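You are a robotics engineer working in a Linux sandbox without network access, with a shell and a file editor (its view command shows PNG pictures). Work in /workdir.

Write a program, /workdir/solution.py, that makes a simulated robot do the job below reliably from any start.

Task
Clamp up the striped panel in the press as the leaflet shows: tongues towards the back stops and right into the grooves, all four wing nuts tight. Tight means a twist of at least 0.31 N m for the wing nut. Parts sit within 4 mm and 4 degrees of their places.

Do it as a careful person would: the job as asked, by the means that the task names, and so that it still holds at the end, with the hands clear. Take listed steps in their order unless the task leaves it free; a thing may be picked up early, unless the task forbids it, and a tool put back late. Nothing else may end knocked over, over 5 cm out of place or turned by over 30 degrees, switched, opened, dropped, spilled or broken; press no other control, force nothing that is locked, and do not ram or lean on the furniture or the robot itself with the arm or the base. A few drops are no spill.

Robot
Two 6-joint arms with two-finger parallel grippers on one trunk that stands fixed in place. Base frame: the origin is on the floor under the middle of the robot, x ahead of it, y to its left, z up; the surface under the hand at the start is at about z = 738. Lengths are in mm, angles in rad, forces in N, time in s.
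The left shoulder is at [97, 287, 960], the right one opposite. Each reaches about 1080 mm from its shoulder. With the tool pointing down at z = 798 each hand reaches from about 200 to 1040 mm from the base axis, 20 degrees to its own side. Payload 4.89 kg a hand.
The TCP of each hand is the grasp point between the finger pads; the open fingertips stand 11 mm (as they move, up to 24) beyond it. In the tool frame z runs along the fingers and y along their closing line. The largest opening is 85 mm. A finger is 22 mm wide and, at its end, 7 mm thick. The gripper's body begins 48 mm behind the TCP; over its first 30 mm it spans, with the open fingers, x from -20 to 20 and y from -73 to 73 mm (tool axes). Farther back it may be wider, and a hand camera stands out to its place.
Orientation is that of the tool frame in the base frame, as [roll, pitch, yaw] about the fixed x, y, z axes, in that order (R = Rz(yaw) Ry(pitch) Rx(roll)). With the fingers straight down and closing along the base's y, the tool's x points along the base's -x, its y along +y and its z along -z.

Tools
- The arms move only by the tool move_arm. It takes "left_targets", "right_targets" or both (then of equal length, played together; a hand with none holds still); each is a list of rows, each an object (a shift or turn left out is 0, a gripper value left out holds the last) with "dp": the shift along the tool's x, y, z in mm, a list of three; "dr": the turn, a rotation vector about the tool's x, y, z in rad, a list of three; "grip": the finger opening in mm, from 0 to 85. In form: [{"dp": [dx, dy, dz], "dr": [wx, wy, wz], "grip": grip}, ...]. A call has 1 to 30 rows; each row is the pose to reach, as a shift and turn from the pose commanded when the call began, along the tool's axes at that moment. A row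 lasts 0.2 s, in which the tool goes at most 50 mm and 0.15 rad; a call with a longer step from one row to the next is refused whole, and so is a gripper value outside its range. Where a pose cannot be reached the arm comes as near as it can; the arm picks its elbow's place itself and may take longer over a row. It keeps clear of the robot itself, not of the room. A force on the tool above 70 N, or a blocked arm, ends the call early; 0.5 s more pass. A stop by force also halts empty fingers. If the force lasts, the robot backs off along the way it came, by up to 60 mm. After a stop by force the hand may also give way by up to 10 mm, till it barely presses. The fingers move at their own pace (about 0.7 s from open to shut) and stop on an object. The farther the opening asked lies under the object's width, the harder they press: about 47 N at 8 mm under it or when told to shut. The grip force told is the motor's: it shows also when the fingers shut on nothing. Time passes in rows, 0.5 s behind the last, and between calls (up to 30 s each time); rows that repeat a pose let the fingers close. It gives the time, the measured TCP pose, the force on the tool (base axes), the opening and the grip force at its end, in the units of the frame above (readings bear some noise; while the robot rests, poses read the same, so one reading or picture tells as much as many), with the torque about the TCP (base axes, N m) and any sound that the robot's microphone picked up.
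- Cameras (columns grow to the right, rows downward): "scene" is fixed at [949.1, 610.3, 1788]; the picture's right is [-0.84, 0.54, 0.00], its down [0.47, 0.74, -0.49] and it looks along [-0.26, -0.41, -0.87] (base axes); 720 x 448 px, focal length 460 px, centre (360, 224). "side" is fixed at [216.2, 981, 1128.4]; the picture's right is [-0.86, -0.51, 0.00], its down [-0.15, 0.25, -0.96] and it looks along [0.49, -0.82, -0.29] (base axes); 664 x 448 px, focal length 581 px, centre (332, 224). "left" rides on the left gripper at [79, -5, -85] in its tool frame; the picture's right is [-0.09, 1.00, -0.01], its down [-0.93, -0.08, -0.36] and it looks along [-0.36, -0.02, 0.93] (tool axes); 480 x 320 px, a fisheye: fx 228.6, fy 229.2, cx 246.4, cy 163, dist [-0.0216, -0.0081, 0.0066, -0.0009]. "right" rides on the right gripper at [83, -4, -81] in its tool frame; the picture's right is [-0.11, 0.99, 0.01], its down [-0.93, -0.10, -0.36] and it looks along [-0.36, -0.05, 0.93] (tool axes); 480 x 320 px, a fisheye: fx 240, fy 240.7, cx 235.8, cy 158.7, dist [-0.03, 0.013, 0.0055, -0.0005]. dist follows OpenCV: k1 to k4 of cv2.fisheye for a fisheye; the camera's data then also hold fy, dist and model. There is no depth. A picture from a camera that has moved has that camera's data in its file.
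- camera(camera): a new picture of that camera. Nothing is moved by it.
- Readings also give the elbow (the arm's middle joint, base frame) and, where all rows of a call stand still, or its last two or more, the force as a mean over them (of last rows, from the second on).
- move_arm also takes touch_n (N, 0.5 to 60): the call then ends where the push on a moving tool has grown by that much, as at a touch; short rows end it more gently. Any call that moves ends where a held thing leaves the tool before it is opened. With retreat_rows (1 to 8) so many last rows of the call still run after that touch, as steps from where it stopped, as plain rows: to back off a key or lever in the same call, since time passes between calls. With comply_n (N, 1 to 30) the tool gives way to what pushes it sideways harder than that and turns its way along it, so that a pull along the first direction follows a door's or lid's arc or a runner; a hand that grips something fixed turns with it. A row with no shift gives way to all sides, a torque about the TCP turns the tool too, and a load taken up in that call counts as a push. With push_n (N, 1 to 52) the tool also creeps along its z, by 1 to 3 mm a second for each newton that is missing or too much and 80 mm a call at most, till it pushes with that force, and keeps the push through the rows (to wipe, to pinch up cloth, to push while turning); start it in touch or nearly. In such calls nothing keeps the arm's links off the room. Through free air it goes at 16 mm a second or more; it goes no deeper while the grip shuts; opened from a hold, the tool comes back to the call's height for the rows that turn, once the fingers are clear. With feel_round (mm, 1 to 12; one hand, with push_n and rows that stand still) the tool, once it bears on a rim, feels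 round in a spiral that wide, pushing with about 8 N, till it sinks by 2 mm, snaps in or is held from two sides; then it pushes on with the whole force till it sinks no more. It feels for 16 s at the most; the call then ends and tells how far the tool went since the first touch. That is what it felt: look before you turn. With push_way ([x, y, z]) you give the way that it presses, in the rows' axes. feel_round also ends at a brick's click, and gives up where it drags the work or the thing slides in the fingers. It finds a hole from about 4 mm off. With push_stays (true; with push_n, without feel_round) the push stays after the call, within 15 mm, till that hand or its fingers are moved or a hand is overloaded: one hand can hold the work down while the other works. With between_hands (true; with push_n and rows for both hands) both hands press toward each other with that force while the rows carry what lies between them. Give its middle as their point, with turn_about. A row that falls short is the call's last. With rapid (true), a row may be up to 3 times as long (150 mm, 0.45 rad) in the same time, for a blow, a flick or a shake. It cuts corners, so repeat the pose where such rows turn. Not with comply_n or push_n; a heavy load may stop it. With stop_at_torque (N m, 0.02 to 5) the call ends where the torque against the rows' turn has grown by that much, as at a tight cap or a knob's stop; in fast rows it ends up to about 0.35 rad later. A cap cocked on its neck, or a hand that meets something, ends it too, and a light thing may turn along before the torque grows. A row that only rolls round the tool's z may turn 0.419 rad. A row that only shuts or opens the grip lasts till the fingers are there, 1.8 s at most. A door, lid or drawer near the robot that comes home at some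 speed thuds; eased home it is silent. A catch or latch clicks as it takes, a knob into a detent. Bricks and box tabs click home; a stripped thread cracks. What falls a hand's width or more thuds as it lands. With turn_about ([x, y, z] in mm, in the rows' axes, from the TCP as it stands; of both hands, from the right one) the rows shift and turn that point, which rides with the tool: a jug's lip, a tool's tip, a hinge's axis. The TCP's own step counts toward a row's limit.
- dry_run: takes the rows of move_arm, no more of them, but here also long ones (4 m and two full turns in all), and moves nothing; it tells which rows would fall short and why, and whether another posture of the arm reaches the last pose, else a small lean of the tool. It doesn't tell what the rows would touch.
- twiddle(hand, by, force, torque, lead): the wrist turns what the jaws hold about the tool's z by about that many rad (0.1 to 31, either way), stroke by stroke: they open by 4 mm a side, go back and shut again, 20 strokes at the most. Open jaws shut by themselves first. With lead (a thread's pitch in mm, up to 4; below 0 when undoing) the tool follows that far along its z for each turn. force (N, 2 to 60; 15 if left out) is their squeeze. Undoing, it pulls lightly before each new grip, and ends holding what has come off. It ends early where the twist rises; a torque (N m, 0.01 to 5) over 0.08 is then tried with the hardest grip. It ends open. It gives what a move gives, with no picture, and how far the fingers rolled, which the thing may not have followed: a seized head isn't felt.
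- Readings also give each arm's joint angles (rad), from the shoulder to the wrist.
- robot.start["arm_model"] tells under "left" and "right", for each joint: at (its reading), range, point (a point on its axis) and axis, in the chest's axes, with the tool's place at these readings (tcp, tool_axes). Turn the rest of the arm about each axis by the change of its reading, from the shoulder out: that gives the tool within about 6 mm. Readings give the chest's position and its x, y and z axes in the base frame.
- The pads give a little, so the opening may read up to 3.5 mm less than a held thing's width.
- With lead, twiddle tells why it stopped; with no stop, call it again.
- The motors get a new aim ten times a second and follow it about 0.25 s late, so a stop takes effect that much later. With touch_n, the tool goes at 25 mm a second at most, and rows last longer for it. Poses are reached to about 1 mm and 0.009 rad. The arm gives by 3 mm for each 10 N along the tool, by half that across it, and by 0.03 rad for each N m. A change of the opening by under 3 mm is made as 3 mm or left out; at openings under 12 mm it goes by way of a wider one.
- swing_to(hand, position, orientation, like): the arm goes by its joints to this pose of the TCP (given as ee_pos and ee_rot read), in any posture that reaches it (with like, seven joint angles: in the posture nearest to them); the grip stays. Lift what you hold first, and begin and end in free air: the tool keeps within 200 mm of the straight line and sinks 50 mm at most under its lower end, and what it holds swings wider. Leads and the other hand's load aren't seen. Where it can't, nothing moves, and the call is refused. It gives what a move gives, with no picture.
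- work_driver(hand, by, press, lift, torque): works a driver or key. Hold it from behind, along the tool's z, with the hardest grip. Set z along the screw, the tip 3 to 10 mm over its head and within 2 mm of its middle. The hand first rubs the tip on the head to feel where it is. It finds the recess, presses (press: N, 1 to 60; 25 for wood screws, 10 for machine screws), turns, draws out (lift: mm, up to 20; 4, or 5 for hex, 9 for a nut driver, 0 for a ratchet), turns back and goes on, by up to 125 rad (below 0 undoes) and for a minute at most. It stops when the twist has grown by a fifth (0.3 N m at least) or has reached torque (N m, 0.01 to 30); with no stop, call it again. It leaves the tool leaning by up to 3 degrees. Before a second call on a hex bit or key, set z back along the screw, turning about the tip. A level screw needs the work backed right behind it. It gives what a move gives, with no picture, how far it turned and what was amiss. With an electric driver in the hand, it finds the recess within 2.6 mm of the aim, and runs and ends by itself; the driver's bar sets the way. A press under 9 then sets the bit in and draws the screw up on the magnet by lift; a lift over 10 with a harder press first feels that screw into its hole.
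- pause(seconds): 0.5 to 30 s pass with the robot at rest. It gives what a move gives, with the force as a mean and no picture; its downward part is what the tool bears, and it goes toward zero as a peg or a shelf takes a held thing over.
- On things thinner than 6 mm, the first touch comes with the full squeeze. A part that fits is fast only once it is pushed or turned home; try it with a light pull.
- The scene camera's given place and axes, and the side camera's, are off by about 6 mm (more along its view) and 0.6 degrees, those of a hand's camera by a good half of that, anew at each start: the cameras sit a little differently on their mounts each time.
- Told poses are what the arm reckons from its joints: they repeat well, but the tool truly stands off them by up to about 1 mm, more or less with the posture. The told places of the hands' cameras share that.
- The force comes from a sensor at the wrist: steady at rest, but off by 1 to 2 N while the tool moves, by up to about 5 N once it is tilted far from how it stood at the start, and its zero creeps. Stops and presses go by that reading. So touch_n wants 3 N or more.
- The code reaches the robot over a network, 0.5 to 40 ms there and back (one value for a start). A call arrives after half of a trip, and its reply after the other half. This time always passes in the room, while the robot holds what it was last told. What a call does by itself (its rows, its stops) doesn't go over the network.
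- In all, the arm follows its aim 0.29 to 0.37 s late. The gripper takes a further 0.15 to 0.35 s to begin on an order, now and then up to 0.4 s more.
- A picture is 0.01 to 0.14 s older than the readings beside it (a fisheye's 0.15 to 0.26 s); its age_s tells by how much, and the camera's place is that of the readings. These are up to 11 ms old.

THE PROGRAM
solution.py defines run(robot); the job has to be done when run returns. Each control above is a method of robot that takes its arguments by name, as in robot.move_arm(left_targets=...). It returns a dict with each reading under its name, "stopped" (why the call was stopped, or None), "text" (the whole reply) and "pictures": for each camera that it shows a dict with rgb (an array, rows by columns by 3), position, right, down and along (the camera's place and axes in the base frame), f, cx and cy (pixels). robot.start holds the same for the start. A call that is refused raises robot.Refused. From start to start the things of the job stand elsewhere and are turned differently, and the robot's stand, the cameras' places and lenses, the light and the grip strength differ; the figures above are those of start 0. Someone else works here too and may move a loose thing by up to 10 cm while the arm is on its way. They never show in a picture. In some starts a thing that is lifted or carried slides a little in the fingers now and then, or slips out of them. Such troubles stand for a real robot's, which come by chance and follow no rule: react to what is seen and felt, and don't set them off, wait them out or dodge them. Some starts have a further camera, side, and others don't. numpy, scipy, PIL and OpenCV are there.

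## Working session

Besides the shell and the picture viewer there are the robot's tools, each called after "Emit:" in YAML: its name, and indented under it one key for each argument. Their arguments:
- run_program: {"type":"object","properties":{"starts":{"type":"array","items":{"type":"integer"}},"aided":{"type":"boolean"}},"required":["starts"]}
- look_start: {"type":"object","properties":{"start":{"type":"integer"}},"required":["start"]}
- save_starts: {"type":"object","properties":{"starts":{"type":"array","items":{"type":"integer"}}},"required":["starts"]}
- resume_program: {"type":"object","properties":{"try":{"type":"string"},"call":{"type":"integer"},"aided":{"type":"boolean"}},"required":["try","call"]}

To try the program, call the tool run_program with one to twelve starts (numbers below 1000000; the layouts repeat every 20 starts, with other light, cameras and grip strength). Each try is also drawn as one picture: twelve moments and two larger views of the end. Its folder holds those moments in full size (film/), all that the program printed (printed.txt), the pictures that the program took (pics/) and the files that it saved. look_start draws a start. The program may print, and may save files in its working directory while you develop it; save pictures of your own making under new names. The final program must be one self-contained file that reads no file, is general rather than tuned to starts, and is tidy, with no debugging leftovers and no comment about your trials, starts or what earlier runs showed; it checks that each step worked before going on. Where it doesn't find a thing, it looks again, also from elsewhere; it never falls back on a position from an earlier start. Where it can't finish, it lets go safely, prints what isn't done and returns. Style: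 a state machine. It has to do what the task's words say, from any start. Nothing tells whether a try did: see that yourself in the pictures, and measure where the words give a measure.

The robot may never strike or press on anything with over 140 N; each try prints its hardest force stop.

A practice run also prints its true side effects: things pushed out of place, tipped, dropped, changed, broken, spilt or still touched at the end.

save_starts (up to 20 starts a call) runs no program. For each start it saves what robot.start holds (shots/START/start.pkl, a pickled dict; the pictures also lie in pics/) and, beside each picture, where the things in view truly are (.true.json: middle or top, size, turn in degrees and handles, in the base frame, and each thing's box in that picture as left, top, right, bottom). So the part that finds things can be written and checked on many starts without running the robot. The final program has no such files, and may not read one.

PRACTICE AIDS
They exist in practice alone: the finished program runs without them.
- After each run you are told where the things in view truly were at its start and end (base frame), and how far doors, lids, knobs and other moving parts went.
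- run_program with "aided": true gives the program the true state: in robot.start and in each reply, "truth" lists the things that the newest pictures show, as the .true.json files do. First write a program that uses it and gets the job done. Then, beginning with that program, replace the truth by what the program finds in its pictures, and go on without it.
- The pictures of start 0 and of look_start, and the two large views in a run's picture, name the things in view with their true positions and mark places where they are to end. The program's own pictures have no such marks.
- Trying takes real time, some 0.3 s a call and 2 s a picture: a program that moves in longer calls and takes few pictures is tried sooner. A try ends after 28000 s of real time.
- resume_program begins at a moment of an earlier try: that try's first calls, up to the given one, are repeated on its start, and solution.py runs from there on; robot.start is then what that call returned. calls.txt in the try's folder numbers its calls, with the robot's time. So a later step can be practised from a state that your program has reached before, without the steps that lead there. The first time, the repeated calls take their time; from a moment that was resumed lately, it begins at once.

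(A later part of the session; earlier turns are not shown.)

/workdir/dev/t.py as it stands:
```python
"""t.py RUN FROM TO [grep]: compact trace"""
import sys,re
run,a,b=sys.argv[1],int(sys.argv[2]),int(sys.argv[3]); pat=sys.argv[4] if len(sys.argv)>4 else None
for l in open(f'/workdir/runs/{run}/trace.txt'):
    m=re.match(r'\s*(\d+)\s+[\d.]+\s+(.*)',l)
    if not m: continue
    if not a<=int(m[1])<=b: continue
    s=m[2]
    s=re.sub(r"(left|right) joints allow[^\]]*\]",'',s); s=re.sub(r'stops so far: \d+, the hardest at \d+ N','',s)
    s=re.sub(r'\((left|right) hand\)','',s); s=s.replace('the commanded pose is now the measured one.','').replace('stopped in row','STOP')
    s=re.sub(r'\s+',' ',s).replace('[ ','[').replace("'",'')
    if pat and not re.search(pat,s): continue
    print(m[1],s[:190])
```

```bash
cd /workdir && grep MARK runs/024_start92/trace.txt | grep -v undo | cut -c1-420
```

```text
 400  728.0 MARK 1.00:(15.0, 834.0) 2.00:(-165.0, 833.0) 3.00:(15.0, 833.0) 4.00:(-165.0, 832.0) 5.00:(15.0, 831.0) 6.00:(-166.0, 831.0) 7.00:(14.0, 830.0) 8.00:(-166.0, 830.0) 9.01:(14.0, 829.0)
 423  757.7 MARK front left 9.52 ((-79.0, 829.0), ([806.0, 828.0], 0)) 0.04 0.03 0.04 0.04 0.03 0.05 0.05 0.02 0.04 0.04 0.04 0.04 0.04 0.03 0.04 0.04 0.03
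 438  775.6 MARK front left 9.78 ((-125.0, 828.0), ([806.0, 828.0], 0)) 0.04 0.06 0.06 0.05 0.06 0.05 0.06 0.05 0.05
 452  792.0 MARK front left 10.01 ((-166.0, 828.0), ([806.0, 829.0], 0)) 0.01 0.01 0.03 0.04 0.03 0.03 0.00 0.02
 467  811.2 MARK front left 10.27 ((147.0, 828.0), ([805.0, 830.0], 0)) 0.02 0.03 0.03 0.03 0.03 0.03 0.03 0.03 0.03
 482  829.1 MARK front left 10.53 ((100.0, 828.0), ([805.0, 831.0], 1)) 0.03 0.02 0.02 0.03 0.05 0.05 0.04 0.04 0.03
 496  845.5 MARK front left 10.76 ((57.0, 828.0), ([805.0, 832.0], 1)) 0.03 0.03 0.03 0.03 0.03 0.03 0.04 0.03
 511  863.4 MARK front left 11.02 ((11.0, 828.0), ([804.0, 834.0], 1)) 0.02 0.06 0.04 0.04 0.05 0.05 0.06 0.05 0.05
 525  881.6 MARK front left 11.25 ((-30.0, 827.0), ([804.0, 835.0], 2)) 0.02 0.04 0.04 0.04 0.05 0.05 0.04 0.05
 540  899.5 MARK front left 11.51 ((-77.0, 827.0), ([804.0, 836.0], 2)) 0.02 0.05 0.04 0.04 0.05 0.03 0.04 0.03 0.05
 555  917.4 MARK front left 11.77 ((-124.0, 827.0), ([803.0, 837.0], 2)) 0.05 0.06 0.05 0.04 0.04 0.06 0.05 0.06 0.05
 569  933.9 MARK front left 12.00 ((-165.0, 827.0), ([803.0, 838.0], 3)) 0.02 0.03 0.04 0.04 0.03 0.02 0.04 0.03
 584  953.4 MARK front left 12.27 ((148.0, 827.0), ([803.0, 839.0], 3)) 0.03 0.05 0.04 0.05 0.05 0.05 0.04 0.05 0.06
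 599  971.0 MARK front left 12.53 ((101.0, 827.0), ([802.0, 841.0], 3)) 0.04 0.05 0.05 0.05 0.05 0.04 0.05 0.05 0.04
 613  987.5 MARK front left 12.76 ((59.0, 826.0), ([802.0, 842.0], 4)) 0.05 0.05 0.06 0.04 0.04 0.05 0.05 0.06
 900 1279.3 MARK 1.00:(-176.0, 834.0) 2.00:(4.0, 833.0) 3.00:(-176.0, 833.0) 4.00:(4.0, 832.0) 5.00:(-177.0, 831.0) 6.00:(4.0, 831.0) 7.00:(-176.0, 830.0) 8.00:(4.0, 830.0) 9.00:(-176.0, 829.0)
 923 1309.0 MARK front right 9.51 ((89.0, 829.0), ([806.0, 828.0], 0)) 0.03 0.03 0.02 0.03 0.02 0.02 0.02 0.04 0.01 0.00 0.02 0.03 0.03 0.03 0.03 0.02 0.02
 938 1326.7 MARK front right 9.77 ((45.0, 828.0), ([806.0, 828.0], 0)) 0.02 0.00 0.03 0.03 -0.01 0.03 0.03 0.03 0.02
 953 1344.5 MARK front right 10.03 ((-2.0, 828.0), ([805.0, 829.0], 0)) 0.02 0.03 0.05 0.04 0.05 0.03 0.05 0.05 0.05
 967 1362.8 MARK front right 10.26 ((-44.0, 828.0), ([805.0, 830.0], 0)) 0.03 0.05 0.05 0.03 0.04 0.04 0.05 0.05
 982 1380.5 MARK front right 10.52 ((-93.0, 828.0), ([805.0, 831.0], 1)) 0.05 0.05 0.05 0.05 0.04 0.04 0.05 0.04 0.02
 997 1398.4 MARK front right 10.78 ((-137.0, 828.0), ([805.0, 832.0], 1)) 0.03 0.03 0.02 0.04 0.02 0.03 0.03 0.03 0.02
1011 1414.8 MARK front right 11.01 ((-178.0, 828.0), ([804.0, 833.0], 1)) 0.03 0.04 0.05 0.06 0.04 0.06 0.06 0.04
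1026 1434.1 MARK front right 11.27 ((133.0, 827.0), ([804.0, 835.0], 2)) 0.03 0.05 0.05 0.06 0.05 0.05 0.05 0.05 0.05
1041 1452.0 MARK front right 11.53 ((89.0, 827.0), ([804.0, 836.0], 2)) 0.06 0.05 0.05 0.04 0.04 0.04 0.05 0.05 0.04
1055 1468.7 MARK front right 11.75 ((48.0, 827.0), ([803.0, 837.0], 2)) 0.06 0.07 0.02 0.03 0.05 0.05 0.05 0.06
1070 1486.6 MARK front right 12.01 ((1.0, 827.0), ([803.0, 838.0], 3)) 0.04 0.05 0.05 0.06 0.05 0.05 0.06 0.06 0.05
1085 1506.1 MARK front right 12.27 ((-48.0, 827.0), ([803.0, 839.0], 3)) 0.04 0.05 0.04 0.05 0.07 0.05 0.06 0.06 0.05
1099 1522.7 MARK front right 12.50 ((-89.0, 827.0), ([802.0, 841.0], 3)) 0.05 0.05 0.06 0.05 0.06 0.05 0.05 0.05
1114 1540.4 MARK front right 12.76 ((-134.0, 826.0), ([802.0, 842.0], 4)) 0.04 0.05 0.05 0.05 0.05 0.05 0.05 0.05 0.06
1398 1848.0 MARK 1.00:(-37.0, 834.0) 2.00:(143.0, 833.0) 3.00:(-37.0, 833.0) 4.00:(144.0, 832.0) 5.00:(-36.0, 831.0) 6.00:(143.0, 831.0) 7.00:(-37.0, 830.0) 8.00:(143.0, 830.0) 9.00:(-37.0, 829.0)
1421 1877.5 MARK back left 9.52 ((-131.0, 829.0), ([806.0, 828.0], 0)) 0.02 0.02 0.02 0.03 0.03 0.03 0.02 0.02 0.03 0.02 0.02 0.02 -0.01 0.00 0.02 0.01 0.02
1436 1895.3 MARK back left 9.78 ((-175.0, 828.0), ([806.0, 828.0], 0)) 0.02 0.02 0.04 0.03 0.04 0.03 0.04 0.03 0.04
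1450 1911.9 MARK back left 10.01 ((143.0, 828.0), ([806.0, 829.0], 0)) 0.04 0.04 0.03 0.03 0.04 0.04 0.04 0.06
1465 1931.4 MARK back left 10.27 ((98.0, 828.0), ([805.0, 829.0], 0)) 0.04 0.04 0.05 0.05 0.06 0.09 0.11 0.17 0.27
1480 1951.1 MARK back left 10.52 ((55.0, 828.0), ([805.0, 829.0], 0)) 0.20 0.34 0.50 0.59 0.02 0.48 0.91 1.12 1.28
1768 2256.9 MARK 1.00:(175.0, 834.0) 2.00:(-5.0, 833.0) 3.00:(176.0, 833.0) 4.00:(-4.0, 832.0) 5.00:(176.0, 832.0) 6.00:(-4.0, 831.0) 7.00:(176.0, 830.0) 8.00:(-4.0, 830.0) 9.00:(176.0, 829.0)
1791 2286.6 MARK back right 9.52 ((79.0, 829.0), ([806.0, 828.0], 0)) 0.02 0.03 0.03 0.04 0.03 0.04 0.04 0.03 0.04 0.05 0.05 0.03 0.05 0.04 0.04 0.04 0.02
1806 2304.3 MARK back right 9.77 ((34.0, 828.0), ([806.0, 828.0], 0)) 0.04 0.03 0.03 0.03 0.03 0.03 0.04 0.03 0.02
1820 2320.7 MARK back right 10.00 ((-5.0, 828.0), ([806.0, 829.0], 0)) 0.04 0.02 0.02 0.02 0.01 0.03 0.04 0.04
1835 2340.0 MARK back right 10.26 ((-50.0, 828.0), ([805.0, 829.0], 0)) 0.03 0.04 0.05 0.06 0.05 0.06 0.11 0.16 0.26
1850 2358.1 MARK back right 10.51 ((-92.0, 828.0), ([805.0, 829.0], 0)) 0.21 0.39 0.31 0.03 0.27 0.79 0.92g26.0 1.16g26.0 1.22g26.5
```

```bash
cd /workdir && ls runs | tail -8; ls runs/024_start92 | head -30; grep MARK runs/024_start92/trace.txt | grep undo | awk '{printf "%s:%s/%s%s ", $5,$7,$10,$11} END{print ""}' | fold -w 220 | head -50
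```

```text
020_start96
020_start97
020_start98
020_start99
021_start92
022_start92
023_start92
024_start92
calls.txt
film
film.png
pics
printed.txt
solution.py
state_1315.pkl
state_1683.pkl
state_2053.pkl
state_315.pkl
state_818.pkl
trace.txt
views.pkl
12.79:-0.02/(59.0,826.0) 12.76:-0.02/(59.0,826.0) 12.74:-0.04/(59.0,826.0) 12.71:-0.04/(64.0,826.0) 12.69:-0.06/(68.0,826.0) 12.66:-0.05/(73.0,827.0) 12.64:-0.05/(77.0,827.0) 12.61:-0.05/(82.0,827.0) 12.59:-0.05/(87.0,82
7.0) 12.49:-0.05/(104.0,827.0) 12.40:-0.04/(121.0,827.0) 12.30:-0.06/(138.0,827.0) 12.20:-0.05/(155.0,827.0) 12.11:-0.05/(172.0,827.0) 12.01:-0.05/(-170.0,827.0) 11.92:-0.04/(-153.0,827.0) 11.95:0.00/(-153.0,827.0) 11.92
:-0.01/(-153.0,827.0) 11.90:-0.04/(-150.0,827.0) 11.87:-0.04/(-145.0,827.0) 11.85:-0.05/(-141.0,827.0) 11.82:-0.05/(-136.0,827.0) 11.80:-0.04/(-132.0,827.0) 11.77:-0.05/(-127.0,827.0) 11.75:-0.05/(-123.0,827.0) 11.65:-0.
03/(-105.0,827.0) 11.56:-0.03/(-88.0,827.0) 11.46:-0.04/(-71.0,827.0) 11.37:-0.04/(-54.0,827.0) 11.27:-0.04/(-37.0,827.0) 11.17:-0.03/(-19.0,827.0) 11.21:-0.01/(-19.0,827.0) 11.18:-0.02/(-19.0,827.0) 11.15:-0.04/(-16.0,8
27.0) 11.13:-0.04/(-11.0,827.0) 11.11:-0.05/(-7.0,828.0) 11.08:-0.04/(-3.0,828.0) 11.05:-0.03/(2.0,828.0) 11.03:-0.04/(7.0,828.0) 11.00:-0.04/(11.0,828.0) 10.91:-0.04/(29.0,828.0) 10.81:-0.04/(46.0,828.0) 10.72:-0.04/(63
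.0,828.0) 10.62:-0.04/(80.0,828.0) 10.53:-0.04/(97.0,828.0) 10.43:-0.04/(114.0,828.0) 10.33:-0.04/(132.0,828.0) 10.37:0.00/(132.0,828.0) 10.34:0.00/(132.0,828.0) 10.32:-0.05/(134.0,828.0) 10.29:-0.04/(139.0,828.0) 10.27:
-0.03/(144.0,828.0) 10.24:-0.03/(148.0,828.0) 10.22:-0.03/(153.0,828.0) 10.19:-0.04/(158.0,828.0) 10.16:-0.05/(162.0,828.0) 10.07:-0.03/(179.0,828.0) 9.97:-0.03/(-164.0,828.0) 9.88:-0.02/(-146.0,828.0) 9.78:-0.03/(-129.0
,828.0) 9.69:-0.04/(-112.0,828.0) 9.59:-0.03/(-95.0,828.0) 9.50:-0.03/(-78.0,829.0) 9.53:0.01/(-78.0,829.0) 9.50:0.01/(-78.0,829.0) 9.48:-0.03/(-75.0,829.0) 9.46:-0.02/(-71.0,829.0) 9.43:-0.03/(-66.0,829.0) 9.40:-0.03/(-
61.0,829.0) 9.38:-0.03/(-57.0,829.0) 9.35:-0.03/(-52.0,829.0) 9.33:-0.02/(-47.0,829.0) 9.23:-0.02/(-30.0,829.0) 9.14:-0.02/(-13.0,829.0) 9.04:-0.03/(4.0,829.0) 8.95:-0.02/(21.0,829.0) 8.85:-0.01/(39.0,829.0) 8.75:-0.03/(
56.0,829.0) 8.66:-0.03/(73.0,829.0) 12.80:-0.01/(-135.0,826.0) 12.77:0.00/(-135.0,826.0) 12.75:-0.04/(-134.0,826.0) 12.72:-0.05/(-129.0,826.0) 12.69:-0.04/(-125.0,826.0) 12.67:-0.04/(-120.0,826.0) 12.64:-0.04/(-116.0,827
.0) 12.62:-0.05/(-111.0,827.0) 12.59:-0.03/(-106.0,827.0) 12.50:-0.05/(-90.0,827.0) 12.40:-0.04/(-70.0,827.0) 12.31:-0.05/(-52.0,827.0) 12.21:-0.01/(-35.0,827.0) 12.24:-0.01/(-36.0,827.0) 12.22:-0.04/(-36.0,827.0) 12.19:
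-0.03/(-31.0,827.0) 12.17:-0.05/(-27.0,827.0) 12.14:-0.04/(-23.0,827.0) 12.11:-0.04/(-18.0,827.0) 12.09:-0.04/(-16.0,827.0) 12.06:-0.03/(-9.0,827.0) 12.04:-0.04/(-6.0,827.0) 11.95:-0.02/(10.0,827.0) 11.85:-0.01/(27.0,827
.0) 11.75:-0.02/(44.0,827.0) 11.66:-0.02/(61.0,827.0) 11.56:-0.03/(80.0,827.0) 11.47:-0.05/(97.0,827.0) 11.37:-0.03/(115.0,827.0) 11.40:0.02/(114.0,827.0) 11.38:-0.04/(114.0,827.0) 11.35:-0.04/(120.0,827.0) 11.33:-0.04/(
122.0,827.0) 11.30:-0.04/(129.0,827.0) 11.28:-0.02/(133.0,827.0) 11.25:-0.04/(138.0,827.0) 11.22:-0.05/(143.0,827.0) 11.20:-0.03/(147.0,827.0) 11.10:-0.04/(163.0,828.0) 11.01:-0.03/(179.0,828.0) 10.91:-0.01/(-164.0,828.0
) 10.82:-0.03/(-148.0,828.0) 10.72:-0.04/(-130.0,828.0) 10.63:-0.05/(-112.0,828.0) 10.53:-0.04/(-94.0,828.0) 10.56:0.00/(-94.0,828.0) 10.54:-0.01/(-94.0,828.0) 10.51:-0.05/(-92.0,828.0) 10.49:-0.05/(-88.0,828.0) 10.46:-0
.05/(-83.0,828.0) 10.44:-0.05/(-79.0,828.0) 10.41:-0.06/(-74.0,828.0) 10.38:-0.05/(-69.0,828.0) 10.36:-0.04/(-62.0,828.0) 10.26:-0.03/(-45.0,828.0) 10.17:-0.05/(-29.0,828.0) 10.07:-0.03/(-12.0,828.0) 9.98:-0.02/(4.0,828.
0) 9.88:-0.03/(21.0,828.0) 9.79:-0.02/(38.0,828.0) 9.69:-0.03/(55.0,828.0) 9.72:-0.02/(55.0,828.0) 9.70:-0.03/(55.0,828.0) 9.67:-0.04/(58.0,828.0) 9.65:-0.03/(63.0,828.0) 9.62:-0.04/(68.0,828.0) 9.60:-0.02/(72.0,828.0) 9
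.57:-0.03/(78.0,828.0) 9.55:-0.04/(81.0,829.0) 9.52:-0.05/(87.0,829.0) 9.42:-0.05/(106.0,829.0) 9.33:-0.02/(124.0,829.0) 9.23:-0.01/(142.0,829.0) 9.14:-0.05/(157.0,829.0) 9.04:-0.05/(174.0,829.0) 8.95:-0.04/(-170.0,829.0
) 8.85:-0.02/(-154.0,829.0) 10.55:-0.01/(54.0,828.0) 10.53:-0.02/(54.0,828.0) 10.50:-0.02/(54.0,828.0) 10.48:-0.17/(55.0,828.0) 10.46:-0.79/(56.0,828.0) 10.43:-1.01/(60.0,828.0) 10.41:-0.93/(64.0,828.0) 10.38:-0.77/(69.0
,828.0) 10.35:-0.69/(74.0,828.0) 10.25:-0.02/(96.0,828.0) 10.15:-0.05/(117.0,828.0) 10.06:-0.05/(135.0,828.0) 9.97:-0.01/(150.0,828.0) 9.87:0.00/(169.0,828.0) 9.78:-0.04/(-176.0,828.0) 9.68:-0.04/(-158.0,828.0) 9.71:0.01
/(-158.0,828.0) 9.68:-0.01/(-158.0,828.0) 9.66:-0.05/(-158.0,828.0) 9.63:-0.03/(-153.0,829.0) 9.61:-0.03/(-149.0,829.0) 9.58:-0.04/(-144.0,829.0) 9.56:-0.04/(-139.0,829.0) 9.53:-0.06/(-134.0,829.0) 9.51:-0.06/(-130.0,829
.0) 9.41:-0.05/(-109.0,829.0) 9.32:-0.05/(-91.0,829.0) 9.22:-0.04/(-74.0,829.0) 9.13:-0.04/(-59.0,829.0) 9.03:-0.02/(-41.0,829.0) 8.93:-0.01/(-23.0,829.0) 8.84:-0.04/(-9.0,829.0) 8.87:0.02/(-8.0,829.0) 8.84:-0.02/(-8.0,8
29.0) 8.82:-0.02/(-5.0,829.0) 8.79:-0.01/(0.0,829.0) 8.77:-0.01/(4.0,829.0) 8.74:-0.02/(9.0,829.0) 8.72:-0.02/(13.0,829.0) 8.69:-0.03/(18.0,829.0) 8.67:-0.02/(23.0,829.0) 8.57:-0.03/(40.0,829.0) 8.47:0.00/(60.0,829.0) 8.
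38:-0.04/(79.0,829.0) 8.28:-0.04/(96.0,829.0) 8.19:-0.02/(113.0,829.0) 8.22:-0.02/(108.0,829.0) 8.20:-0.04/(112.0,829.0) 8.17:-0.05/(116.0,829.0) 8.14:-0.04/(119.0,829.0) 8.12:-0.04/(126.0,830.0) 8.09:-0.03/(129.0,830.0)
 8.07:-0.04/(134.0,830.0) 8.04:-0.03/(138.0,830.0) 8.02:-0.01/(143.0,830.0) 7.92:-0.05/(158.0,830.0) 7.82:-0.04/(174.0,830.0) 7.73:-0.02/(-169.0,830.0) 7.63:-0.04/(-152.0,830.0) 7.54:-0.05/(-134.0,830.0) 7.44:-0.05/(-114
.0,830.0) 7.35:-0.05/(-95.0,830.0) 7.38:0.00/(-101.0,830.0) 7.36:-0.05/(-97.0,830.0) 7.33:-0.04/(-95.0,830.0) 7.30:-0.05/(-90.0,830.0) 7.28:-0.03/(-84.0,830.0) 7.25:-0.04/(-80.0,830.0) 7.23:-0.04/(-75.0,830.0) 7.20:-0.03
/(-70.0,830.0) 7.18:-0.04/(-66.0,830.0) 7.08:-0.04/(-48.0,830.0) 6.99:-0.04/(-34.0,830.0) 6.89:-0.01/(-15.0,830.0) 6.80:-0.02/(-2.0,830.0) 6.70:-0.03/(16.0,830.0) 6.61:-0.03/(33.0,830.0) 6.51:-0.04/(52.0,831.0) 10.54:-0.
01/(-92.0,828.0) 10.52:-0.02/(-92.0,828.0) 10.49:-0.04/(-92.0,828.0) 10.47:-0.15/(-92.0,828.0) 10.45:-0.91/(-91.0,828.0) 10.42:-0.95/(-87.0,828.0) 10.40:-0.86/(-82.0,828.0) 10.37:-0.65/(-77.0,828.0) 10.34:-0.67/(-72.0,82
8.0) 10.24:-0.01/(-44.0,828.0) 10.15:-0.10/(-35.0,828.0) 10.05:-0.07/(-17.0,828.0) 9.95:-0.05/(0.0,828.0) 9.86:-0.06/(17.0,828.0) 9.76:-0.04/(34.0,828.0) 9.67:-0.05/(51.0,828.0) 9.70:-0.02/(51.0,828.0) 9.68:-0.04/(51.0,8
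28.0) 9.65:-0.05/(56.0,829.0) 9.63:-0.06/(60.0,829.0) 9.60:-0.05/(65.0,829.0) 9.57:-0.06/(70.0,829.0) 9.55:-0.06/(74.0,829.0) 9.52:-0.06/(79.0,829.0) 9.50:-0.06/(83.0,829.0) 9.40:-0.05/(101.0,829.0) 9.31:-0.06/(120.0,829
.0) 9.21:-0.04/(138.0,829.0) 9.11:-0.04/(154.0,829.0) 9.02:-0.05/(170.0,829.0) 8.92:-0.06/(-173.0,829.0) 8.83:-0.05/(-157.0,829.0) 8.86:0.01/(-157.0,829.0) 8.83:0.00/(-157.0,829.0) 8.81:-0.01/(-153.0,829.0) 8.79:-0.04/(-
149.0,829.0) 8.76:-0.03/(-144.0,829.0) 8.73:-0.04/(-140.0,829.0) 8.71:-0.04/(-135.0,829.0) 8.68:-0.04/(-131.0,829.0) 8.66:-0.03/(-126.0,829.0) 8.56:-0.05/(-109.0,829.0) 8.47:-0.04/(-91.0,829.0) 8.37:-0.03/(-72.0,829.0) 8
.28:-0.04/(-54.0,829.0) 8.18:-0.04/(-38.0,829.0) 8.21:0.01/(-40.0,829.0) 8.19:-0.05/(-40.0,829.0) 8.16:-0.05/(-34.0,829.0) 8.14:-0.04/(-29.0,829.0) 8.11:-0.04/(-27.0,830.0) 8.09:-0.04/(-21.0,830.0) 8.06:-0.03/(-17.0,830.
0) 8.04:-0.04/(-11.0,830.0) 8.01:-0.06/(-8.0,830.0) 7.91:-0.05/(9.0,830.0) 7.82:-0.03/(25.0,830.0) 7.72:-0.04/(42.0,830.0) 7.63:-0.05/(59.0,830.0) 7.53:-0.06/(77.0,830.0) 7.44:-0.04/(96.0,830.0) 7.34:-0.04/(113.0,830.0) 
7.37:0.00/(111.0,830.0) 7.35:-0.03/(111.0,830.0) 7.32:-0.04/(116.0,830.0) 7.30:-0.03/(121.0,830.0) 7.27:-0.04/(126.0,830.0) 7.25:-0.04/(131.0,830.0) 7.22:-0.04/(136.0,830.0) 7.19:-0.05/(140.0,830.0) 7.17:-0.04/(142.0,830
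.0) 7.07:0.00/(163.0,830.0) 6.98:-0.04/(176.0,830.0) 6.88:-0.04/(-167.0,830.0) 6.79:-0.03/(-150.0,830.0) 6.69:-0.04/(-133.0,830.0) 6.60:-0.03/(-116.0,830.0) 6.50:-0.07/(-97.0,831.0) 
```

```bash
cd /workdir && sed -n '/^def exp/,$p' tmp/x3.py; echo ------; sed -n '/^def exp/,$p' tmp/x4.py; echo -----; sed -n '/^def exp/,$p' tmp/x5.py; for r in 021 022 023; do echo == $r; cat runs/${r}_*/printed.txt; ls runs/${r}_*; done
```

```text
def exp(job):
    hand = job.left; bl, fl = job.screws[:2]
    z = _profile(job, hand, fl, 0.8)
    _undo(job, hand, fl, z, 14)
    _profile(job, hand, bl, 0.8)
    z = _profile(job, hand, fl, 1.2)
    _undo(job, hand, fl, z, 12)
    return job.withdraw
------
def exp(job):
    job.FREE_RUN = 7 * PI
    job.screws = [job.screws[3], job.screws[2], job.screws[1]]
    for screw, limit in zip(job.screws, (0.6, 1.2, 3.0)):
        while not screw.caught_at: job.start_nut()
        hand = job.hand_at_press()
        for k in range(40):
            job.stroke(hand, screw, PI if k < 8 else PI / 3, 0.35 if k < 8 else 0.1)
            _log('MARK', screw.name, round(screw.turned / PI, 2), _truth_yaw(job, hand, screw)[0])
            if screw.twist: break
        z = _profile(job, hand, screw, limit, 0)
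        _undo(job, hand, screw, z, 12)
        job.disengage()
    return job.withdraw
-----
def exp(job):
    bl, fl, br, fr = job.screws
    hand = job.left
    for k in range(2):
        for s in (fl, bl): job.stroke(hand, s, PI, 0.3)
    todo = [fl, bl]
    for to in np.arange(9.4, 13, 0.3):
        for s in list(todo):
            if _adv(job, hand, s, to, 2.2): todo.remove(s)
    for s in (fl, bl): _adv(job, hand, s, 15, 2.2)
    job.disengage(); fl.tight = bl.tight = True
    job.check_panel = lambda: None
    type(job).tighten.__wrapped__(job); del job.check_panel
    for h, s in ((job.right, fr), (job.right, br), (hand, fl), (hand, bl)):
        job.engage(h, s); h.roll(0.68, 0.3); _undo(job, h, s, 0, 14); job.disengage()
    return job.withdraw
== 021
Traceback (most recent call last):
  File "solution.py", line 1727, in run
    job.run()
    ~~~~~~~^^
  File "solution.py", line 1292, in run
    state = state()
  File "solution.py", line 1654, in g
    if before: before(self, *a, **k)
               ~~~~~~^^^^^^^^^^^^^^^
  File "solution.py", line 1665, in f
    try: pickle.dump(_pack(j), open('state_%d.pkl' % _G['n'], 'wb'))
         ~~~~~~~~~~~^^^^^^^^^^^^^^^^^^^^^^^^^^^^^^^^^^^^^^^^^^^^^^^^
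_pickle.PicklingError: Can't pickle <class '<run_path>.Job'>: import of module '<run_path>' failed

calls.txt
film
film.png
pics
printed.txt
solution.py
state_839.pkl
trace.txt
views.pkl
== 022
[553] Not done: only 0 of 5 staves are home, only 0 of 2 bars are laid, only
calls.txt
film
film.png
pics
printed.txt
solution.py
state_214.pkl
state_381.pkl
state_47.pkl
state_552.pkl
trace.txt
views.pkl
== 023
[1179] Not done: only 0 of 5 staves are home.
calls.txt
film
film.png
pics
printed.txt
solution.py
state_1178.pkl
trace.txt
views.pkl
```

```bash
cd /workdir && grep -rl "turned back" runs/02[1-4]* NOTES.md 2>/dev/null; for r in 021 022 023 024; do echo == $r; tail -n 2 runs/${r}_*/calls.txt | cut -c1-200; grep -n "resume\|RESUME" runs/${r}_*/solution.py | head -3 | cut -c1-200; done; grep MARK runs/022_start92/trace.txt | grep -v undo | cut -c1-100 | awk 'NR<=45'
```

```text
NOTES.md
== 021
838 1347.6 s move_arm
839 1347.6 s camera
1716:        if '_RESUME' in globals():
1717:            _G['n'], state, first = pickle.loads(_RESUME); old = _unpack(state, {})
1733:_RESUME=b'\x80\x04\x95\r\x11\x00\x00\x00\x00\x00\x00MI\x02}\x94(\x8c\x04@cls\x94\x8c\x03Job\x94\x8c\x05hands\x94]\x94(}\x94(h\x01\x8c\x04Hand\x94\x8c\x05robot\x94N\x8c\x04name\x94\x8c\x04left\x94
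== 022
552 737.4 s move_arm
553 742.6 s move_arm
1716:        if '_RESUME' in globals():
1717:            _G['n'], state, first = pickle.loads(_RESUME); old = _unpack(state, {})
1732:_RESUME=b'\x80\x04\x95\xf8\x14\x00\x00\x00\x00\x00\x00K/}\x94(\x8c\x04@cls\x94\x8c\x03Job\x94\x8c\x05hands\x94]\x94(}\x94(h\x01\x8c\x04Hand\x94\x8c\x05robot\x94N\x8c\x04name\x94\x8c\x04left\x94\x
== 023
1178 1955.4 s move_arm
1179 1961.1 s move_arm
1716:        if '_RESUME' in globals():
1717:            _G['n'], state, first = pickle.loads(_RESUME); old = _unpack(state, {})
1732:_RESUME=b'\x80\x04\x95\r\x11\x00\x00\x00\x00\x00\x00MI\x02}\x94(\x8c\x04@cls\x94\x8c\x03Job\x94\x8c\x05hands\x94]\x94(}\x94(h\x01\x8c\x04Hand\x94\x8c\x05robot\x94N\x8c\x04name\x94\x8c\x04left\x94
== 024
2053 2524.6 s move_arm
2054 2529.7 s move_arm
1716:        if '_RESUME' in globals():
1717:            _G['n'], state, first = pickle.loads(_RESUME); old = _unpack(state, {})
1732:_RESUME=b'\x80\x04\x95\xe9\x13\x00\x00\x00\x00\x00\x00M;\x01}\x94(\x8c\x04@cls\x94\x8c\x03Job\x94\x8c\x05hands\x94]\x94(}\x94(h\x01\x8c\x04Hand\x94\x8c\x05robot\x94N\x8c\x04name\x94\x8c\x04left\x
  75  131.0 MARK front right 1.0 (0.0, 834.0)
  82  141.6 MARK front right 2.0 (-180.0, 833.0)
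  89  151.9 MARK front right 3.01 (-1.0, 833.0)
  96  162.2 MARK front right 4.01 (178.0, 832.0)
 103  172.7 MARK front right 5.01 (-2.0, 831.0)
 110  183.1 MARK front right 6.01 (177.0, 831.0)
 117  193.4 MARK front right 7.01 (-2.0, 830.0)
 124  203.9 MARK front right 8.01 (178.0, 830.0)
 131  215.2 MARK front right 8.34 (122.0, 829.0)
 138  224.6 MARK front right 8.68 (57.0, 829.0)
 145  234.3 MARK front right 9.01 (-1.0, 829.0)
 152  245.6 MARK front right 9.34 (-57.0, 829.0)
 159  255.3 MARK front right 9.68 (-122.0, 828.0)
 166  264.7 MARK front right 9.94 (-167.0, 828.0)
 167  264.7 MARK first resistance front right 9.94 ((-167.0, 828.0), None)
 174  272.2 MARK front right 9.91 T 0.01 gap 24.5 (-167.0, 828.0)
 176  273.5 MARK front right 9.95 T 0.02 gap 24.5 (-167.0, 828.0)
 178  274.8 MARK front right 9.98 T 0.22 gap 25.2 (-170.0, 828.0)
 180  276.1 MARK front right 10.01 T 0.30 gap 25.2 (-175.0, 828.0)
 182  277.4 MARK front right 10.04 T 0.32 gap 25.2 (179.0, 828.0)
 184  279.4 MARK front right 10.06 T 1.42 gap 26.5 (177.0, 828.0)
 242  350.4 MARK back right 1.0 (176.0, 834.0)
 249  360.9 MARK back right 2.0 (-4.0, 833.0)
 256  371.4 MARK back right 3.0 (176.0, 833.0)
 263  381.9 MARK back right 4.0 (-4.0, 832.0)
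 270  392.1 MARK back right 5.0 (176.0, 832.0)
 277  402.6 MARK back right 6.0 (-4.0, 831.0)
 284  413.1 MARK back right 7.0 (175.0, 830.0)
 291  423.7 MARK back right 8.0 (-5.0, 830.0)
 298  435.1 MARK back right 8.33 (-67.0, 829.0)
 305  444.7 MARK back right 8.67 (-127.0, 829.0)
 312  454.2 MARK back right 9.0 (176.0, 829.0)
 319  465.5 MARK back right 9.33 (112.0, 829.0)
 326  474.9 MARK back right 9.67 (55.0, 829.0)
 333  484.2 MARK back right 9.91 (8.0, 828.0)
 334  484.2 MARK first resistance back right 9.91 ((8.0, 828.0), None)
 341  491.5 MARK back right 9.88 T -0.01 gap 24.0 (8.0, 828.0)
 343  492.9 MARK back right 9.92 T 0.02 gap 24.5 (8.0, 828.0)
 345  494.1 MARK back right 9.95 T 0.20 gap 24.8 (7.0, 828.0)
 347  495.4 MARK back right 9.97 T 0.30 gap 25.2 (2.0, 828.0)
 349  496.7 MARK back right 10.01 T 0.33 gap 25.2 (-4.0, 828.0)
 351  498.7 MARK back right 10.03 T 1.46 gap 26.5 (-5.0, 828.0)
 409  563.8 MARK front left 1.0 (15.0, 834.0)
 416  574.3 MARK front left 2.0 (-165.0, 833.0)
 423  584.8 MARK front left 3.0 (15.0, 833.0)
```

```bash
cd /workdir && grep MARK runs/023_start92/trace.txt | grep -v undo | cut -c1-260; grep MARK runs/021_start92/trace.txt | grep -v undo | cut -c1-100 | awk '{printf "%s | ", $0} END{print ""}' | sed 's/MARK//g; s/  */ /g' | fold -w 240
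```

```text
 638 1160.8 MARK front left 9.41 ((150.0, 829.0), ([806.0, 828.0], 0)) 0.01 0.03 0.02 -0.01 0.01 -0.03 0.01 0.02 0.01 0.00 0.01 0.02 0.01 0.01
 669 1203.3 MARK back left 9.43 ((96.0, 829.0), ([806.0, 828.0], 0)) 0.02 0.04 0.05 0.04 0.03 0.04 0.05 0.03 0.03 0.04 0.05 0.04 0.04 0.05 0.05 0.04 0.03 0.04 0.05 0.04 0.03 0.04 0.04 0.03
 687 1228.4 MARK front left 9.73 ((90.0, 829.0), ([806.0, 828.0], 0)) 0.03 0.04 0.03 0.05 0.04 0.04 0.04 0.03 0.03 0.01 0.04
 705 1256.6 MARK back left 9.72 ((45.0, 829.0), ([806.0, 828.0], 0)) 0.01 0.03 0.04 0.04 0.04 0.03 0.02 0.03 0.03 0.04
 722 1280.2 MARK front left 10.02 ((38.0, 829.0), ([806.0, 828.0], 0)) 0.01 0.03 0.00 0.02 0.02 -0.02 0.01 0.01 0.01 -0.01
 739 1302.7 MARK back left 10.01 ((-8.0, 829.0), ([806.0, 828.0], 0)) 0.02 0.02 0.02 0.03 0.03 0.03 0.02 0.02 0.02 0.03
 756 1326.3 MARK front left 10.32 ((-13.0, 828.0), ([806.0, 828.0], 0)) 0.02 0.04 -0.02 -0.01 0.00 0.01 0.02 0.01 0.01 0.01
 773 1349.0 MARK back left 10.30 ((-60.0, 828.0), ([806.0, 828.0], 0)) 0.04 0.03 0.04 0.03 0.03 0.03 0.05 0.05 0.05 0.05
 790 1372.6 MARK front left 10.61 ((-66.0, 828.0), ([805.0, 828.0], 0)) 0.02 0.04 0.05 0.05 0.05 0.06 0.10 0.09 0.10 0.11
 809 1402.1 MARK back left 10.62 ((-115.0, 828.0), ([806.0, 828.0], 0)) 0.05 0.06 0.07 0.09 0.13 0.20 0.29 0.39 0.47 0.61 0.68
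 827 1427.4 MARK front left 10.92 ((-121.0, 828.0), ([805.0, 828.0], 0)) 0.21 0.31 0.38 0.42 0.42 0.43 0.45 0.50 0.53 0.56 0.57
 844 1452.2 MARK back left 10.89 ((-159.0, 828.0), ([805.0, 828.0], 0)) 0.36 0.99g26.5 1.04g26.5 1.51g26.8 1.57g27.5 1.74g28.0 1.76g28.5 1.94g28.5 1.93g28.8 2.21g29.2
 861 1476.5 MARK front left 11.21 ((-170.0, 828.0), ([805.0, 828.0], 0)) 0.42 0.97 1.03g26.0 0.83g26.0 1.03g26.0 1.08g26.0 1.05g26.0 1.08g26.0 1.24g26.0 1.23g26.5
 877 1498.1 MARK front left 11.47 ((146.0, 828.0), ([805.0, 828.0], 0)) 0.81 1.20 1.00g26.0 1.12g26.5 1.49g26.8 1.51g27.2 1.51g27.5 1.61g28.0 1.50g28.0 2.89g28.8
 885 1509.4 MARK front left 11.47 ((146.0, 828.0), ([805.0, 828.0], 0)) 2.03g27.2 3.17g30.0
 895 1525.2 MARK back left 10.93 ((-166.0, 828.0), ([805.0, 828.0], 0)) 1.31g26.5 2.05g28.0 2.77g29.2
 622 1139.5 first resistance front left 11.0 ((-141.0, 828.0), ([805.0, 831.0], 1)) | 629 1147.0 front left 10.98 T 0.01 gap 24.0 (-141.0, 828.0) | 631 1148.3 front left 11.01 T 0.01 gap 24.0 (-141.0, 828.0) | 633 1149.7 front left 11.04 T 
0.12 gap 24.5 (-143.0, 828.0) | 635 1151.0 front left 11.07 T 0.16 gap 24.8 (-149.0, 828.0) | 637 1152.2 front left 11.10 T 0.19 gap 24.8 (-154.0, 828.0) | 639 1153.6 front left 11.14 T 0.20 gap 24.8 (-160.0, 828.0) | 641 1155.0 front left 
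11.17 T 0.26 gap 25.2 (-165.0, 828.0) | 643 1156.2 front left 11.20 T 0.29 gap 25.2 (-170.0, 828.0) | 645 1157.5 front left 11.23 T 0.38 gap 25.2 (-176.0, 828.0) | 647 1158.8 front left 11.26 T 0.41 gap 25.2 (178.0, 828.0) | 649 1160.1 fron
t left 11.29 T 0.44 gap 25.5 (173.0, 828.0) | 651 1161.4 front left 11.32 T 0.63 gap 25.5 (168.0, 828.0) | 653 1162.7 front left 11.35 T 0.68 gap 25.5 (163.0, 828.0) | 655 1164.0 front left 11.38 T 0.80 gap 25.5 (157.0, 828.0) | 657 1165.3 
front left 11.41 T 0.89 gap 25.5 (152.0, 828.0) | 710 1239.5 first resistance back left 9.36 ((109.0, 829.0), ([805.0, 829.0], 0)) | 717 1248.6 back left 9.33 T 0.04 gap 24.0 (109.0, 829.0) | 719 1249.9 back left 9.36 T 0.07 gap 24.5 (109.0
, 829.0) | 721 1251.2 back left 9.39 T 0.12 gap 24.5 (104.0, 829.0) | 723 1252.5 back left 9.42 T 0.13 gap 24.5 (98.0, 829.0) | 725 1253.8 back left 9.45 T 0.12 gap 24.5 (93.0, 829.0) | 727 1255.1 back left 9.49 T 0.13 gap 24.5 (87.0, 829.0
) | 729 1256.4 back left 9.52 T 0.14 gap 24.5 (81.0, 829.0) | 731 1257.7 back left 9.55 T 0.14 gap 24.5 (76.0, 829.0) | 733 1259.0 back left 9.58 T 0.14 gap 24.5 (70.0, 829.0) | 735 1260.3 back left 9.61 T 0.15 gap 24.8 (64.0, 829.0) | 737 
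1261.6 back left 9.64 T 0.14 gap 24.5 (59.0, 829.0) | 739 1262.9 back left 9.68 T 0.15 gap 24.8 (53.0, 829.0) | 741 1264.2 back left 9.71 T 0.14 gap 24.8 (47.0, 829.0) | 743 1265.5 back left 9.74 T 0.17 gap 24.8 (42.0, 829.0) | 745 1267.0 b
ack left 9.77 T 0.19 gap 24.8 (36.0, 829.0) | 747 1268.3 back left 9.80 T 0.19 gap 24.8 (30.0, 829.0) | 749 1269.6 back left 9.84 T 0.18 gap 25.2 (25.0, 829.0) | 751 1270.9 back left 9.87 T 0.20 gap 25.2 (19.0, 829.0) | 753 1272.2 back left
 9.90 T 0.20 gap 25.2 (14.0, 829.0) | 755 1273.5 back left 9.93 T 0.20 gap 25.2 (8.0, 829.0) | 757 1274.8 back left 9.96 T 0.24 gap 25.2 (2.0, 829.0) | 759 1276.1 back left 10.00 T 0.24 gap 25.2 (-4.0, 829.0) | 761 1277.4 back left 10.03 T 
0.24 gap 25.2 (-9.0, 829.0) | 763 1278.7 back left 10.06 T 0.25 gap 25.2 (-15.0, 829.0) | 765 1280.0 back left 10.09 T 0.27 gap 25.2 (-21.0, 829.0) | 767 1281.3 back left 10.12 T 0.26 gap 25.2 (-26.0, 829.0) | 769 1282.6 back left 10.15 T 0
.28 gap 25.2 (-32.0, 828.0) | 771 1283.9 back left 10.18 T 0.31 gap 25.5 (-37.0, 828.0) | 773 1285.2 back left 10.22 T 0.30 gap 25.5 (-43.0, 828.0) | 775 1286.5 back left 10.25 T 0.32 gap 25.5 (-49.0, 828.0) | 777 1287.8 back left 10.28 T 0
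.32 gap 25.5 (-54.0, 828.0) | 779 1289.1 back left 10.31 T 0.34 gap 25.5 (-60.0, 828.0) | 781 1290.4 back left 10.34 T 0.35 gap 25.5 (-65.0, 828.0) | 783 1291.7 back left 10.38 T 0.39 gap 25.5 (-71.0, 828.0) | 785 1293.0 back left 10.41 T 0
.39 gap 25.5 (-77.0, 828.0) | 787 1294.2 back left 10.44 T 0.43 gap 25.5 (-83.0, 828.0) | 789 1296.6 back left 10.47 T 0.42 gap 26.8 (-87.0, 828.0) | 791 1298.5 back left 10.49 T 1.85 gap 28.5 (-87.0, 828.0) | 800 1315.2 first resistance fr
ont left 10.8 ((-100.0, 828.0), ([806.0, 828.0], 0)) | 807 1322.5 front left 10.78 T 0.01 gap 23.5 (-100.0, 828.0) | 809 1323.8 front left 10.80 T 0.44 gap 24.8 (-100.0, 828.0) | 811 1325.1 front left 10.82 T 1.49 gap 26.0 (-102.0, 828.0) |
 
```

```bash
cd /workdir
cp solution.py tmp/sol_x6.py; printf 'def run(robot):\n    robot.pause(seconds=1)\n' > solution.py; grep MARK runs/023_start92/trace.txt | grep undo | awk '{printf "%s:%s/%s ", $5,$7,$10} END{print ""}' | fold -w 220
```

```text
10.94:0.01/(-128.0, 10.91:0.00/(-128.0, 10.89:-0.03/(-128.0, 10.87:-0.22/(-128.0, 10.84:-0.42/(-125.0, 10.82:-0.41/(-120.0, 10.79:-0.41/(-116.0, 10.77:-0.39/(-111.0, 10.74:-0.38/(-106.0, 10.64:-0.32/(-89.0, 10.55:-0.29/(
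-72.0, 10.45:-0.21/(-54.0, 10.36:-0.16/(-36.0, 10.26:-0.08/(-18.0, 10.33:0.01/(151.0, 10.30:0.00/(151.0, 10.28:-0.04/(151.0, 10.26:-0.27/(151.0, 10.23:-0.35/(156.0, 10.20:-0.26/(161.0, 10.18:-0.18/(165.0, 10.15:-0.10/(17
1.0, 10.13:-0.05/(177.0, 10.03:-0.02/(-166.0, 9.94:-0.03/(-150.0, 9.84:-0.03/(-132.0, 9.74:-0.05/(-113.0, 9.65:-0.04/(-96.0, 11.50:-0.01/(147.0, 11.48:-0.01/(147.0, 11.45:-0.01/(147.0, 11.43:-0.01/(147.0, 11.40:-0.05/(14
7.0, 11.39:-0.73/(147.0, 11.36:-1.24/(150.0, 11.34:-1.38/(154.0, 11.32:-1.25/(159.0, 11.22:-1.24/(176.0, 11.12:-1.13/(-166.0, 11.02:-1.02/(-149.0, 10.93:-0.89/(-131.0, 10.83:-0.87/(-114.0, 10.96:-0.01/(-167.0, 10.94:0.00
/(-167.0, 10.91:0.00/(-167.0, 10.89:0.00/(-167.0, 10.86:-0.33/(-167.0, 10.85:-1.02/(-166.0, 10.82:-1.45/(-163.0, 10.80:-1.72/(-159.0, 10.78:-1.57/(-155.0, 10.68:-1.39/(-137.0, 10.58:-1.08/(-119.0, 10.48:-0.71/(-100.0, 10
.38:0.00/(-69.0, 
```

Emit:
resume_program:
  try: "024_start92"
  call: 818
  aided: true

```text
start 92: the program ran to its end; ended at 1156 s after 1 calls; force stops 0; side effects: pp nut1 was turned back after it was tightened; picture: runs/025_start92/film.png
truly, at the start (base frame, mm): grooved pine stave middle [565.0, 374.0, 758.0], turned -166.0 degrees; walnut stave middle [606.0, 525.0, 758.0], turned -5.0 degrees; middle pine stave middle [693.0, 297.0, 758.0], turned 5.0 degrees; walnut stave middle [550.0, -130.0, 758.0], turned 174.0 degrees; tongued pine stave middle [696.0, -58.0, 758.0], turned -172.0 degrees; red clamp bar middle [673.0, 458.0, 759.0], turned 179.0 degrees; red clamp bar middle [555.0, 631.0, 759.0], turned -173.0 degrees; wing nut middle [508.0, -231.0, 760.0], turned -41.0 degrees; wing nut middle [584.0, -218.0, 760.0], turned 21.0 degrees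; wing nut middle [562.0, -310.0, 760.0], turned -109.0 degrees; wing nut middle [626.0, -292.0, 760.0], turned 9.0 degrees
truly, at the end (base frame, mm): grooved pine stave middle [723.0, 103.0, 795.0], turned -89.0 degrees; walnut stave middle [627.0, 101.0, 795.0], turned -89.0 degrees; middle pine stave middle [660.0, 101.0, 795.0], turned -89.0 degrees; walnut stave middle [693.0, 102.0, 795.0], turned -89.0 degrees; tongued pine stave middle [594.0, 100.0, 795.0], turned -89.0 degrees; red clamp bar middle [650.0, 184.0, 821.0], turned -179.0 degrees; red clamp bar middle [654.0, 20.0, 817.0], turned -178.0 degrees; wing nut middle [534.0, 182.0, 841.0], turned 73.0 degrees; wing nut middle [584.0, -218.0, 760.0], turned 21.0 degrees; wing nut middle [562.0, -310.0, 760.0], turned -109.0 degrees; wing nut middle [626.0, -292.0, 760.0], turned 9.0 degrees
```

```bash
cd /workdir && for r in 021 022; do echo == $r; grep MARK runs/${r}_start92/trace.txt | grep undo | awk '{printf "%s:%s/%s ", $5,$7,$10} END{print ""}' | fold -w 220; done; grep MARK runs/021_start92/trace.txt | grep -v undo | tail -5; grep MARK runs/022_start92/trace.txt | grep -v undo | tail -9 | cut -c1-100; python3 dev/t.py 021_start92 785 812 | cut -c1-260
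```

```text
== 021
11.45:0.00/(151.0, 11.42:0.01/(151.0, 11.39:0.01/(151.0, 11.37:-0.10/(151.0, 11.35:-0.54/(153.0, 11.32:-0.58/(157.0, 11.30:-0.50/(162.0, 11.27:-0.49/(167.0, 11.25:-0.45/(171.0, 11.15:-0.24/(-171.0, 11.05:-0.16/(-153.0, 1
0.96:-0.10/(-135.0, 10.86:-0.04/(-117.0, 10.76:-0.02/(-99.0, 10.86:0.00/(-102.0, 10.83:-0.01/(-102.0, 10.81:-0.02/(-102.0, 10.78:-0.01/(-102.0, 10.76:-0.51/(-102.0, 10.74:-1.22/(-100.0, 10.71:-0.92/(-94.0, 10.69:-1.14/(-
90.0, 10.66:-1.08/(-86.0, 10.57:-0.72/(-67.0, 10.46:0.00/(-31.0, 10.37:-0.08/(-29.0, 
== 022
10.09:0.00/(177.0, 10.07:0.00/(177.0, 10.04:0.01/(177.0, 10.02:0.00/(177.0, 9.99:-0.29/(178.0, 9.97:-0.32/(-178.0, 9.94:-0.28/(-173.0, 9.92:-0.19/(-168.0, 9.89:-0.15/(-163.0, 9.79:-0.04/(-145.0, 9.70:-0.03/(-128.0, 9.60:
-0.02/(-110.0, 10.06:0.00/(-5.0, 10.03:0.01/(-5.0, 10.01:0.00/(-5.0, 9.99:-0.04/(-5.0, 9.96:-0.28/(-5.0, 9.94:-0.33/(-1.0, 9.91:-0.28/(4.0, 9.89:-0.22/(9.0, 9.86:-0.16/(14.0, 9.76:-0.03/(32.0, 9.67:-0.02/(49.0, 9.57:-0.0
3/(67.0, 10.05:0.00/(-160.0, 10.03:0.03/(-160.0, 10.00:0.01/(-160.0, 9.97:0.00/(-160.0, 9.95:0.02/(-160.0, 9.92:0.02/(-160.0, 9.90:-0.14/(-160.0, 9.88:-0.31/(-156.0, 9.85:-0.30/(-152.0, 9.75:-0.05/(-133.0, 9.66:-0.02/(-1
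15.0, 9.56:-0.02/(-98.0, 
 791 1298.5 MARK back left 10.49 T 1.85 gap 28.5 (-87.0, 828.0)
 800 1315.2 MARK first resistance front left 10.8 ((-100.0, 828.0), ([806.0, 828.0], 0))
 807 1322.5 MARK front left 10.78 T 0.01 gap 23.5 (-100.0, 828.0)
 809 1323.8 MARK front left 10.80 T 0.44 gap 24.8 (-100.0, 828.0)
 811 1325.1 MARK front left 10.82 T 1.49 gap 26.0 (-102.0, 828.0)
 501  697.3 MARK first resistance front left 9.87 ((-144.0, 828.0), None)
 508  704.6 MARK front left 9.85 T 0.00 gap 23.5 (-144.0, 828.0)
 510  705.9 MARK front left 9.88 T 0.02 gap 23.5 (-144.0, 828.0)
 512  707.2 MARK front left 9.91 T 0.23 gap 24.5 (-147.0, 828.0)
 514  708.5 MARK front left 9.94 T 0.33 gap 24.5 (-153.0, 828.0)
 516  709.8 MARK front left 9.97 T 0.35 gap 24.5 (-158.0, 828.0)
 518  711.1 MARK front left 9.99 T 1.47 gap 25.5 (-160.0, 828.0)
 520  712.4 MARK front left 10.01 T 2.81 gap 28.0 (-160.0, 828.0)
 522  714.3 MARK front left 10.02 T 4.49 gap 29.5 (-160.0, 828.0)
785 MARK back left 10.41 T 0.39 gap 25.5 (-77.0, 828.0)
786 . l 3 [117.17 82.84 112.56] F [7.6 1.3 1.2] Tz 0.42 gap 25.5 
787 MARK back left 10.44 T 0.43 gap 25.5 (-83.0, 828.0)
788 . l 3 [117.45 81.44 113.96] F [3.5 -2.1 0.5] Tz 0.41 gap 26.8 STOP 3 : the held thing left the tool; the commanded pose is now the measured one
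789 MARK back left 10.47 T 0.42 gap 26.8 (-87.0, 828.0)
790 . l 3 [117.46 81.94 113.86] F [5.4 -3. 0.1] Tz 1.84 gap 28.5 
791 MARK back left 10.49 T 1.85 gap 28.5 (-87.0, 828.0)
792 . l 1 [116.45 81.56 113.66] F [0.2 -0.5 0.7] Tz -0.02 gap 57.2 
793 . l 1 [115.85 81.77 153.36] F [-0.4 -0.1 0.2] Tz -0.02 gap 57.2 
794 . l 30 [-109.43 84.83 153.76] F [0.1 0. 0.6] Tz -0.01 gap 57.2 
795 . l 3 [-116.72 85.27 147.76] F [0.1 0. 0.8] Tz 0.0 gap 57.2 
796 . l 7 {touch_n: 8} [-116.82 85.17 113.46] F [-0.4 0. 1. ] Tz 0.01 gap 57.2 
797 . l 2 [-116.82 85.17 113.46] F [-0.4 -0.3 0.8] Tz 0.0 gap 24.5 
798 . l 2 [-116.83 85.07 113.36] F [-0.2 0.4 0.5] Tz 0.0 gap 24.5 
799 . l 30 {stop_at_torque: 0.15333333333333332} [-114.81 85.83 113.56] F [1. 2.5 0.3] Tz 0.08 gap 24.8 STOP 6 : the torque grew by the amount asked; the commanded pose is now the measured one
799 stroke front left adv 0.11 half turns 10.80 twist 0.12
800 MARK first resistance front left 10.8 ((-100.0, 828.0), ([806.0, 828.0], 0))
801 . l 1 [-115.42 85.44 113.66] F [-0.2 -0.7 0.5] Tz -0.01 gap 57.5 
802 . l 2 [-115.52 85.44 113.66] F [-0.3 0. 0.9] Tz -0.01 gap 57.5 
803 . l 1 [-116.09 81.55 113.66] F [-0.2 0.5 0.9] Tz -0.02 gap 57.5 
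804 . l 2 [-115.99 81.55 113.66] F [0.3 1. 0.7] Tz -0.02 gap 23.5 
805 . l 2 [-115.79 81.55 113.76] F [-0.2 0.6 0.1] Tz -0.01 gap 23.5 
806 . l 3 [-115.89 81.45 113.76] F [0.2 0.1 0.4] Tz -0.01 gap 23.5 
807 MARK front left 10.78 T 0.01 gap 23.5 (-100.0, 828.0)
808 . l 3 [-115.59 81.54 113.66] F [1.5 0.8 0.7] Tz 0.42 gap 24.8 
809 MARK front left 10.80 T 0.44 gap 24.8 (-100.0, 828.0)
810 . l 3 [-115.59 81.74 113.66] F [1.2 2.6 1.4] Tz 1.47 gap 26.0 
811 MARK front left 10.82 T 1.49 gap 26.0 (-102.0, 828.0)
812 . l 1 [-116. 81.25 113.66] F [0.6 0. 0.6] Tz -0.01 gap 58.0 
```

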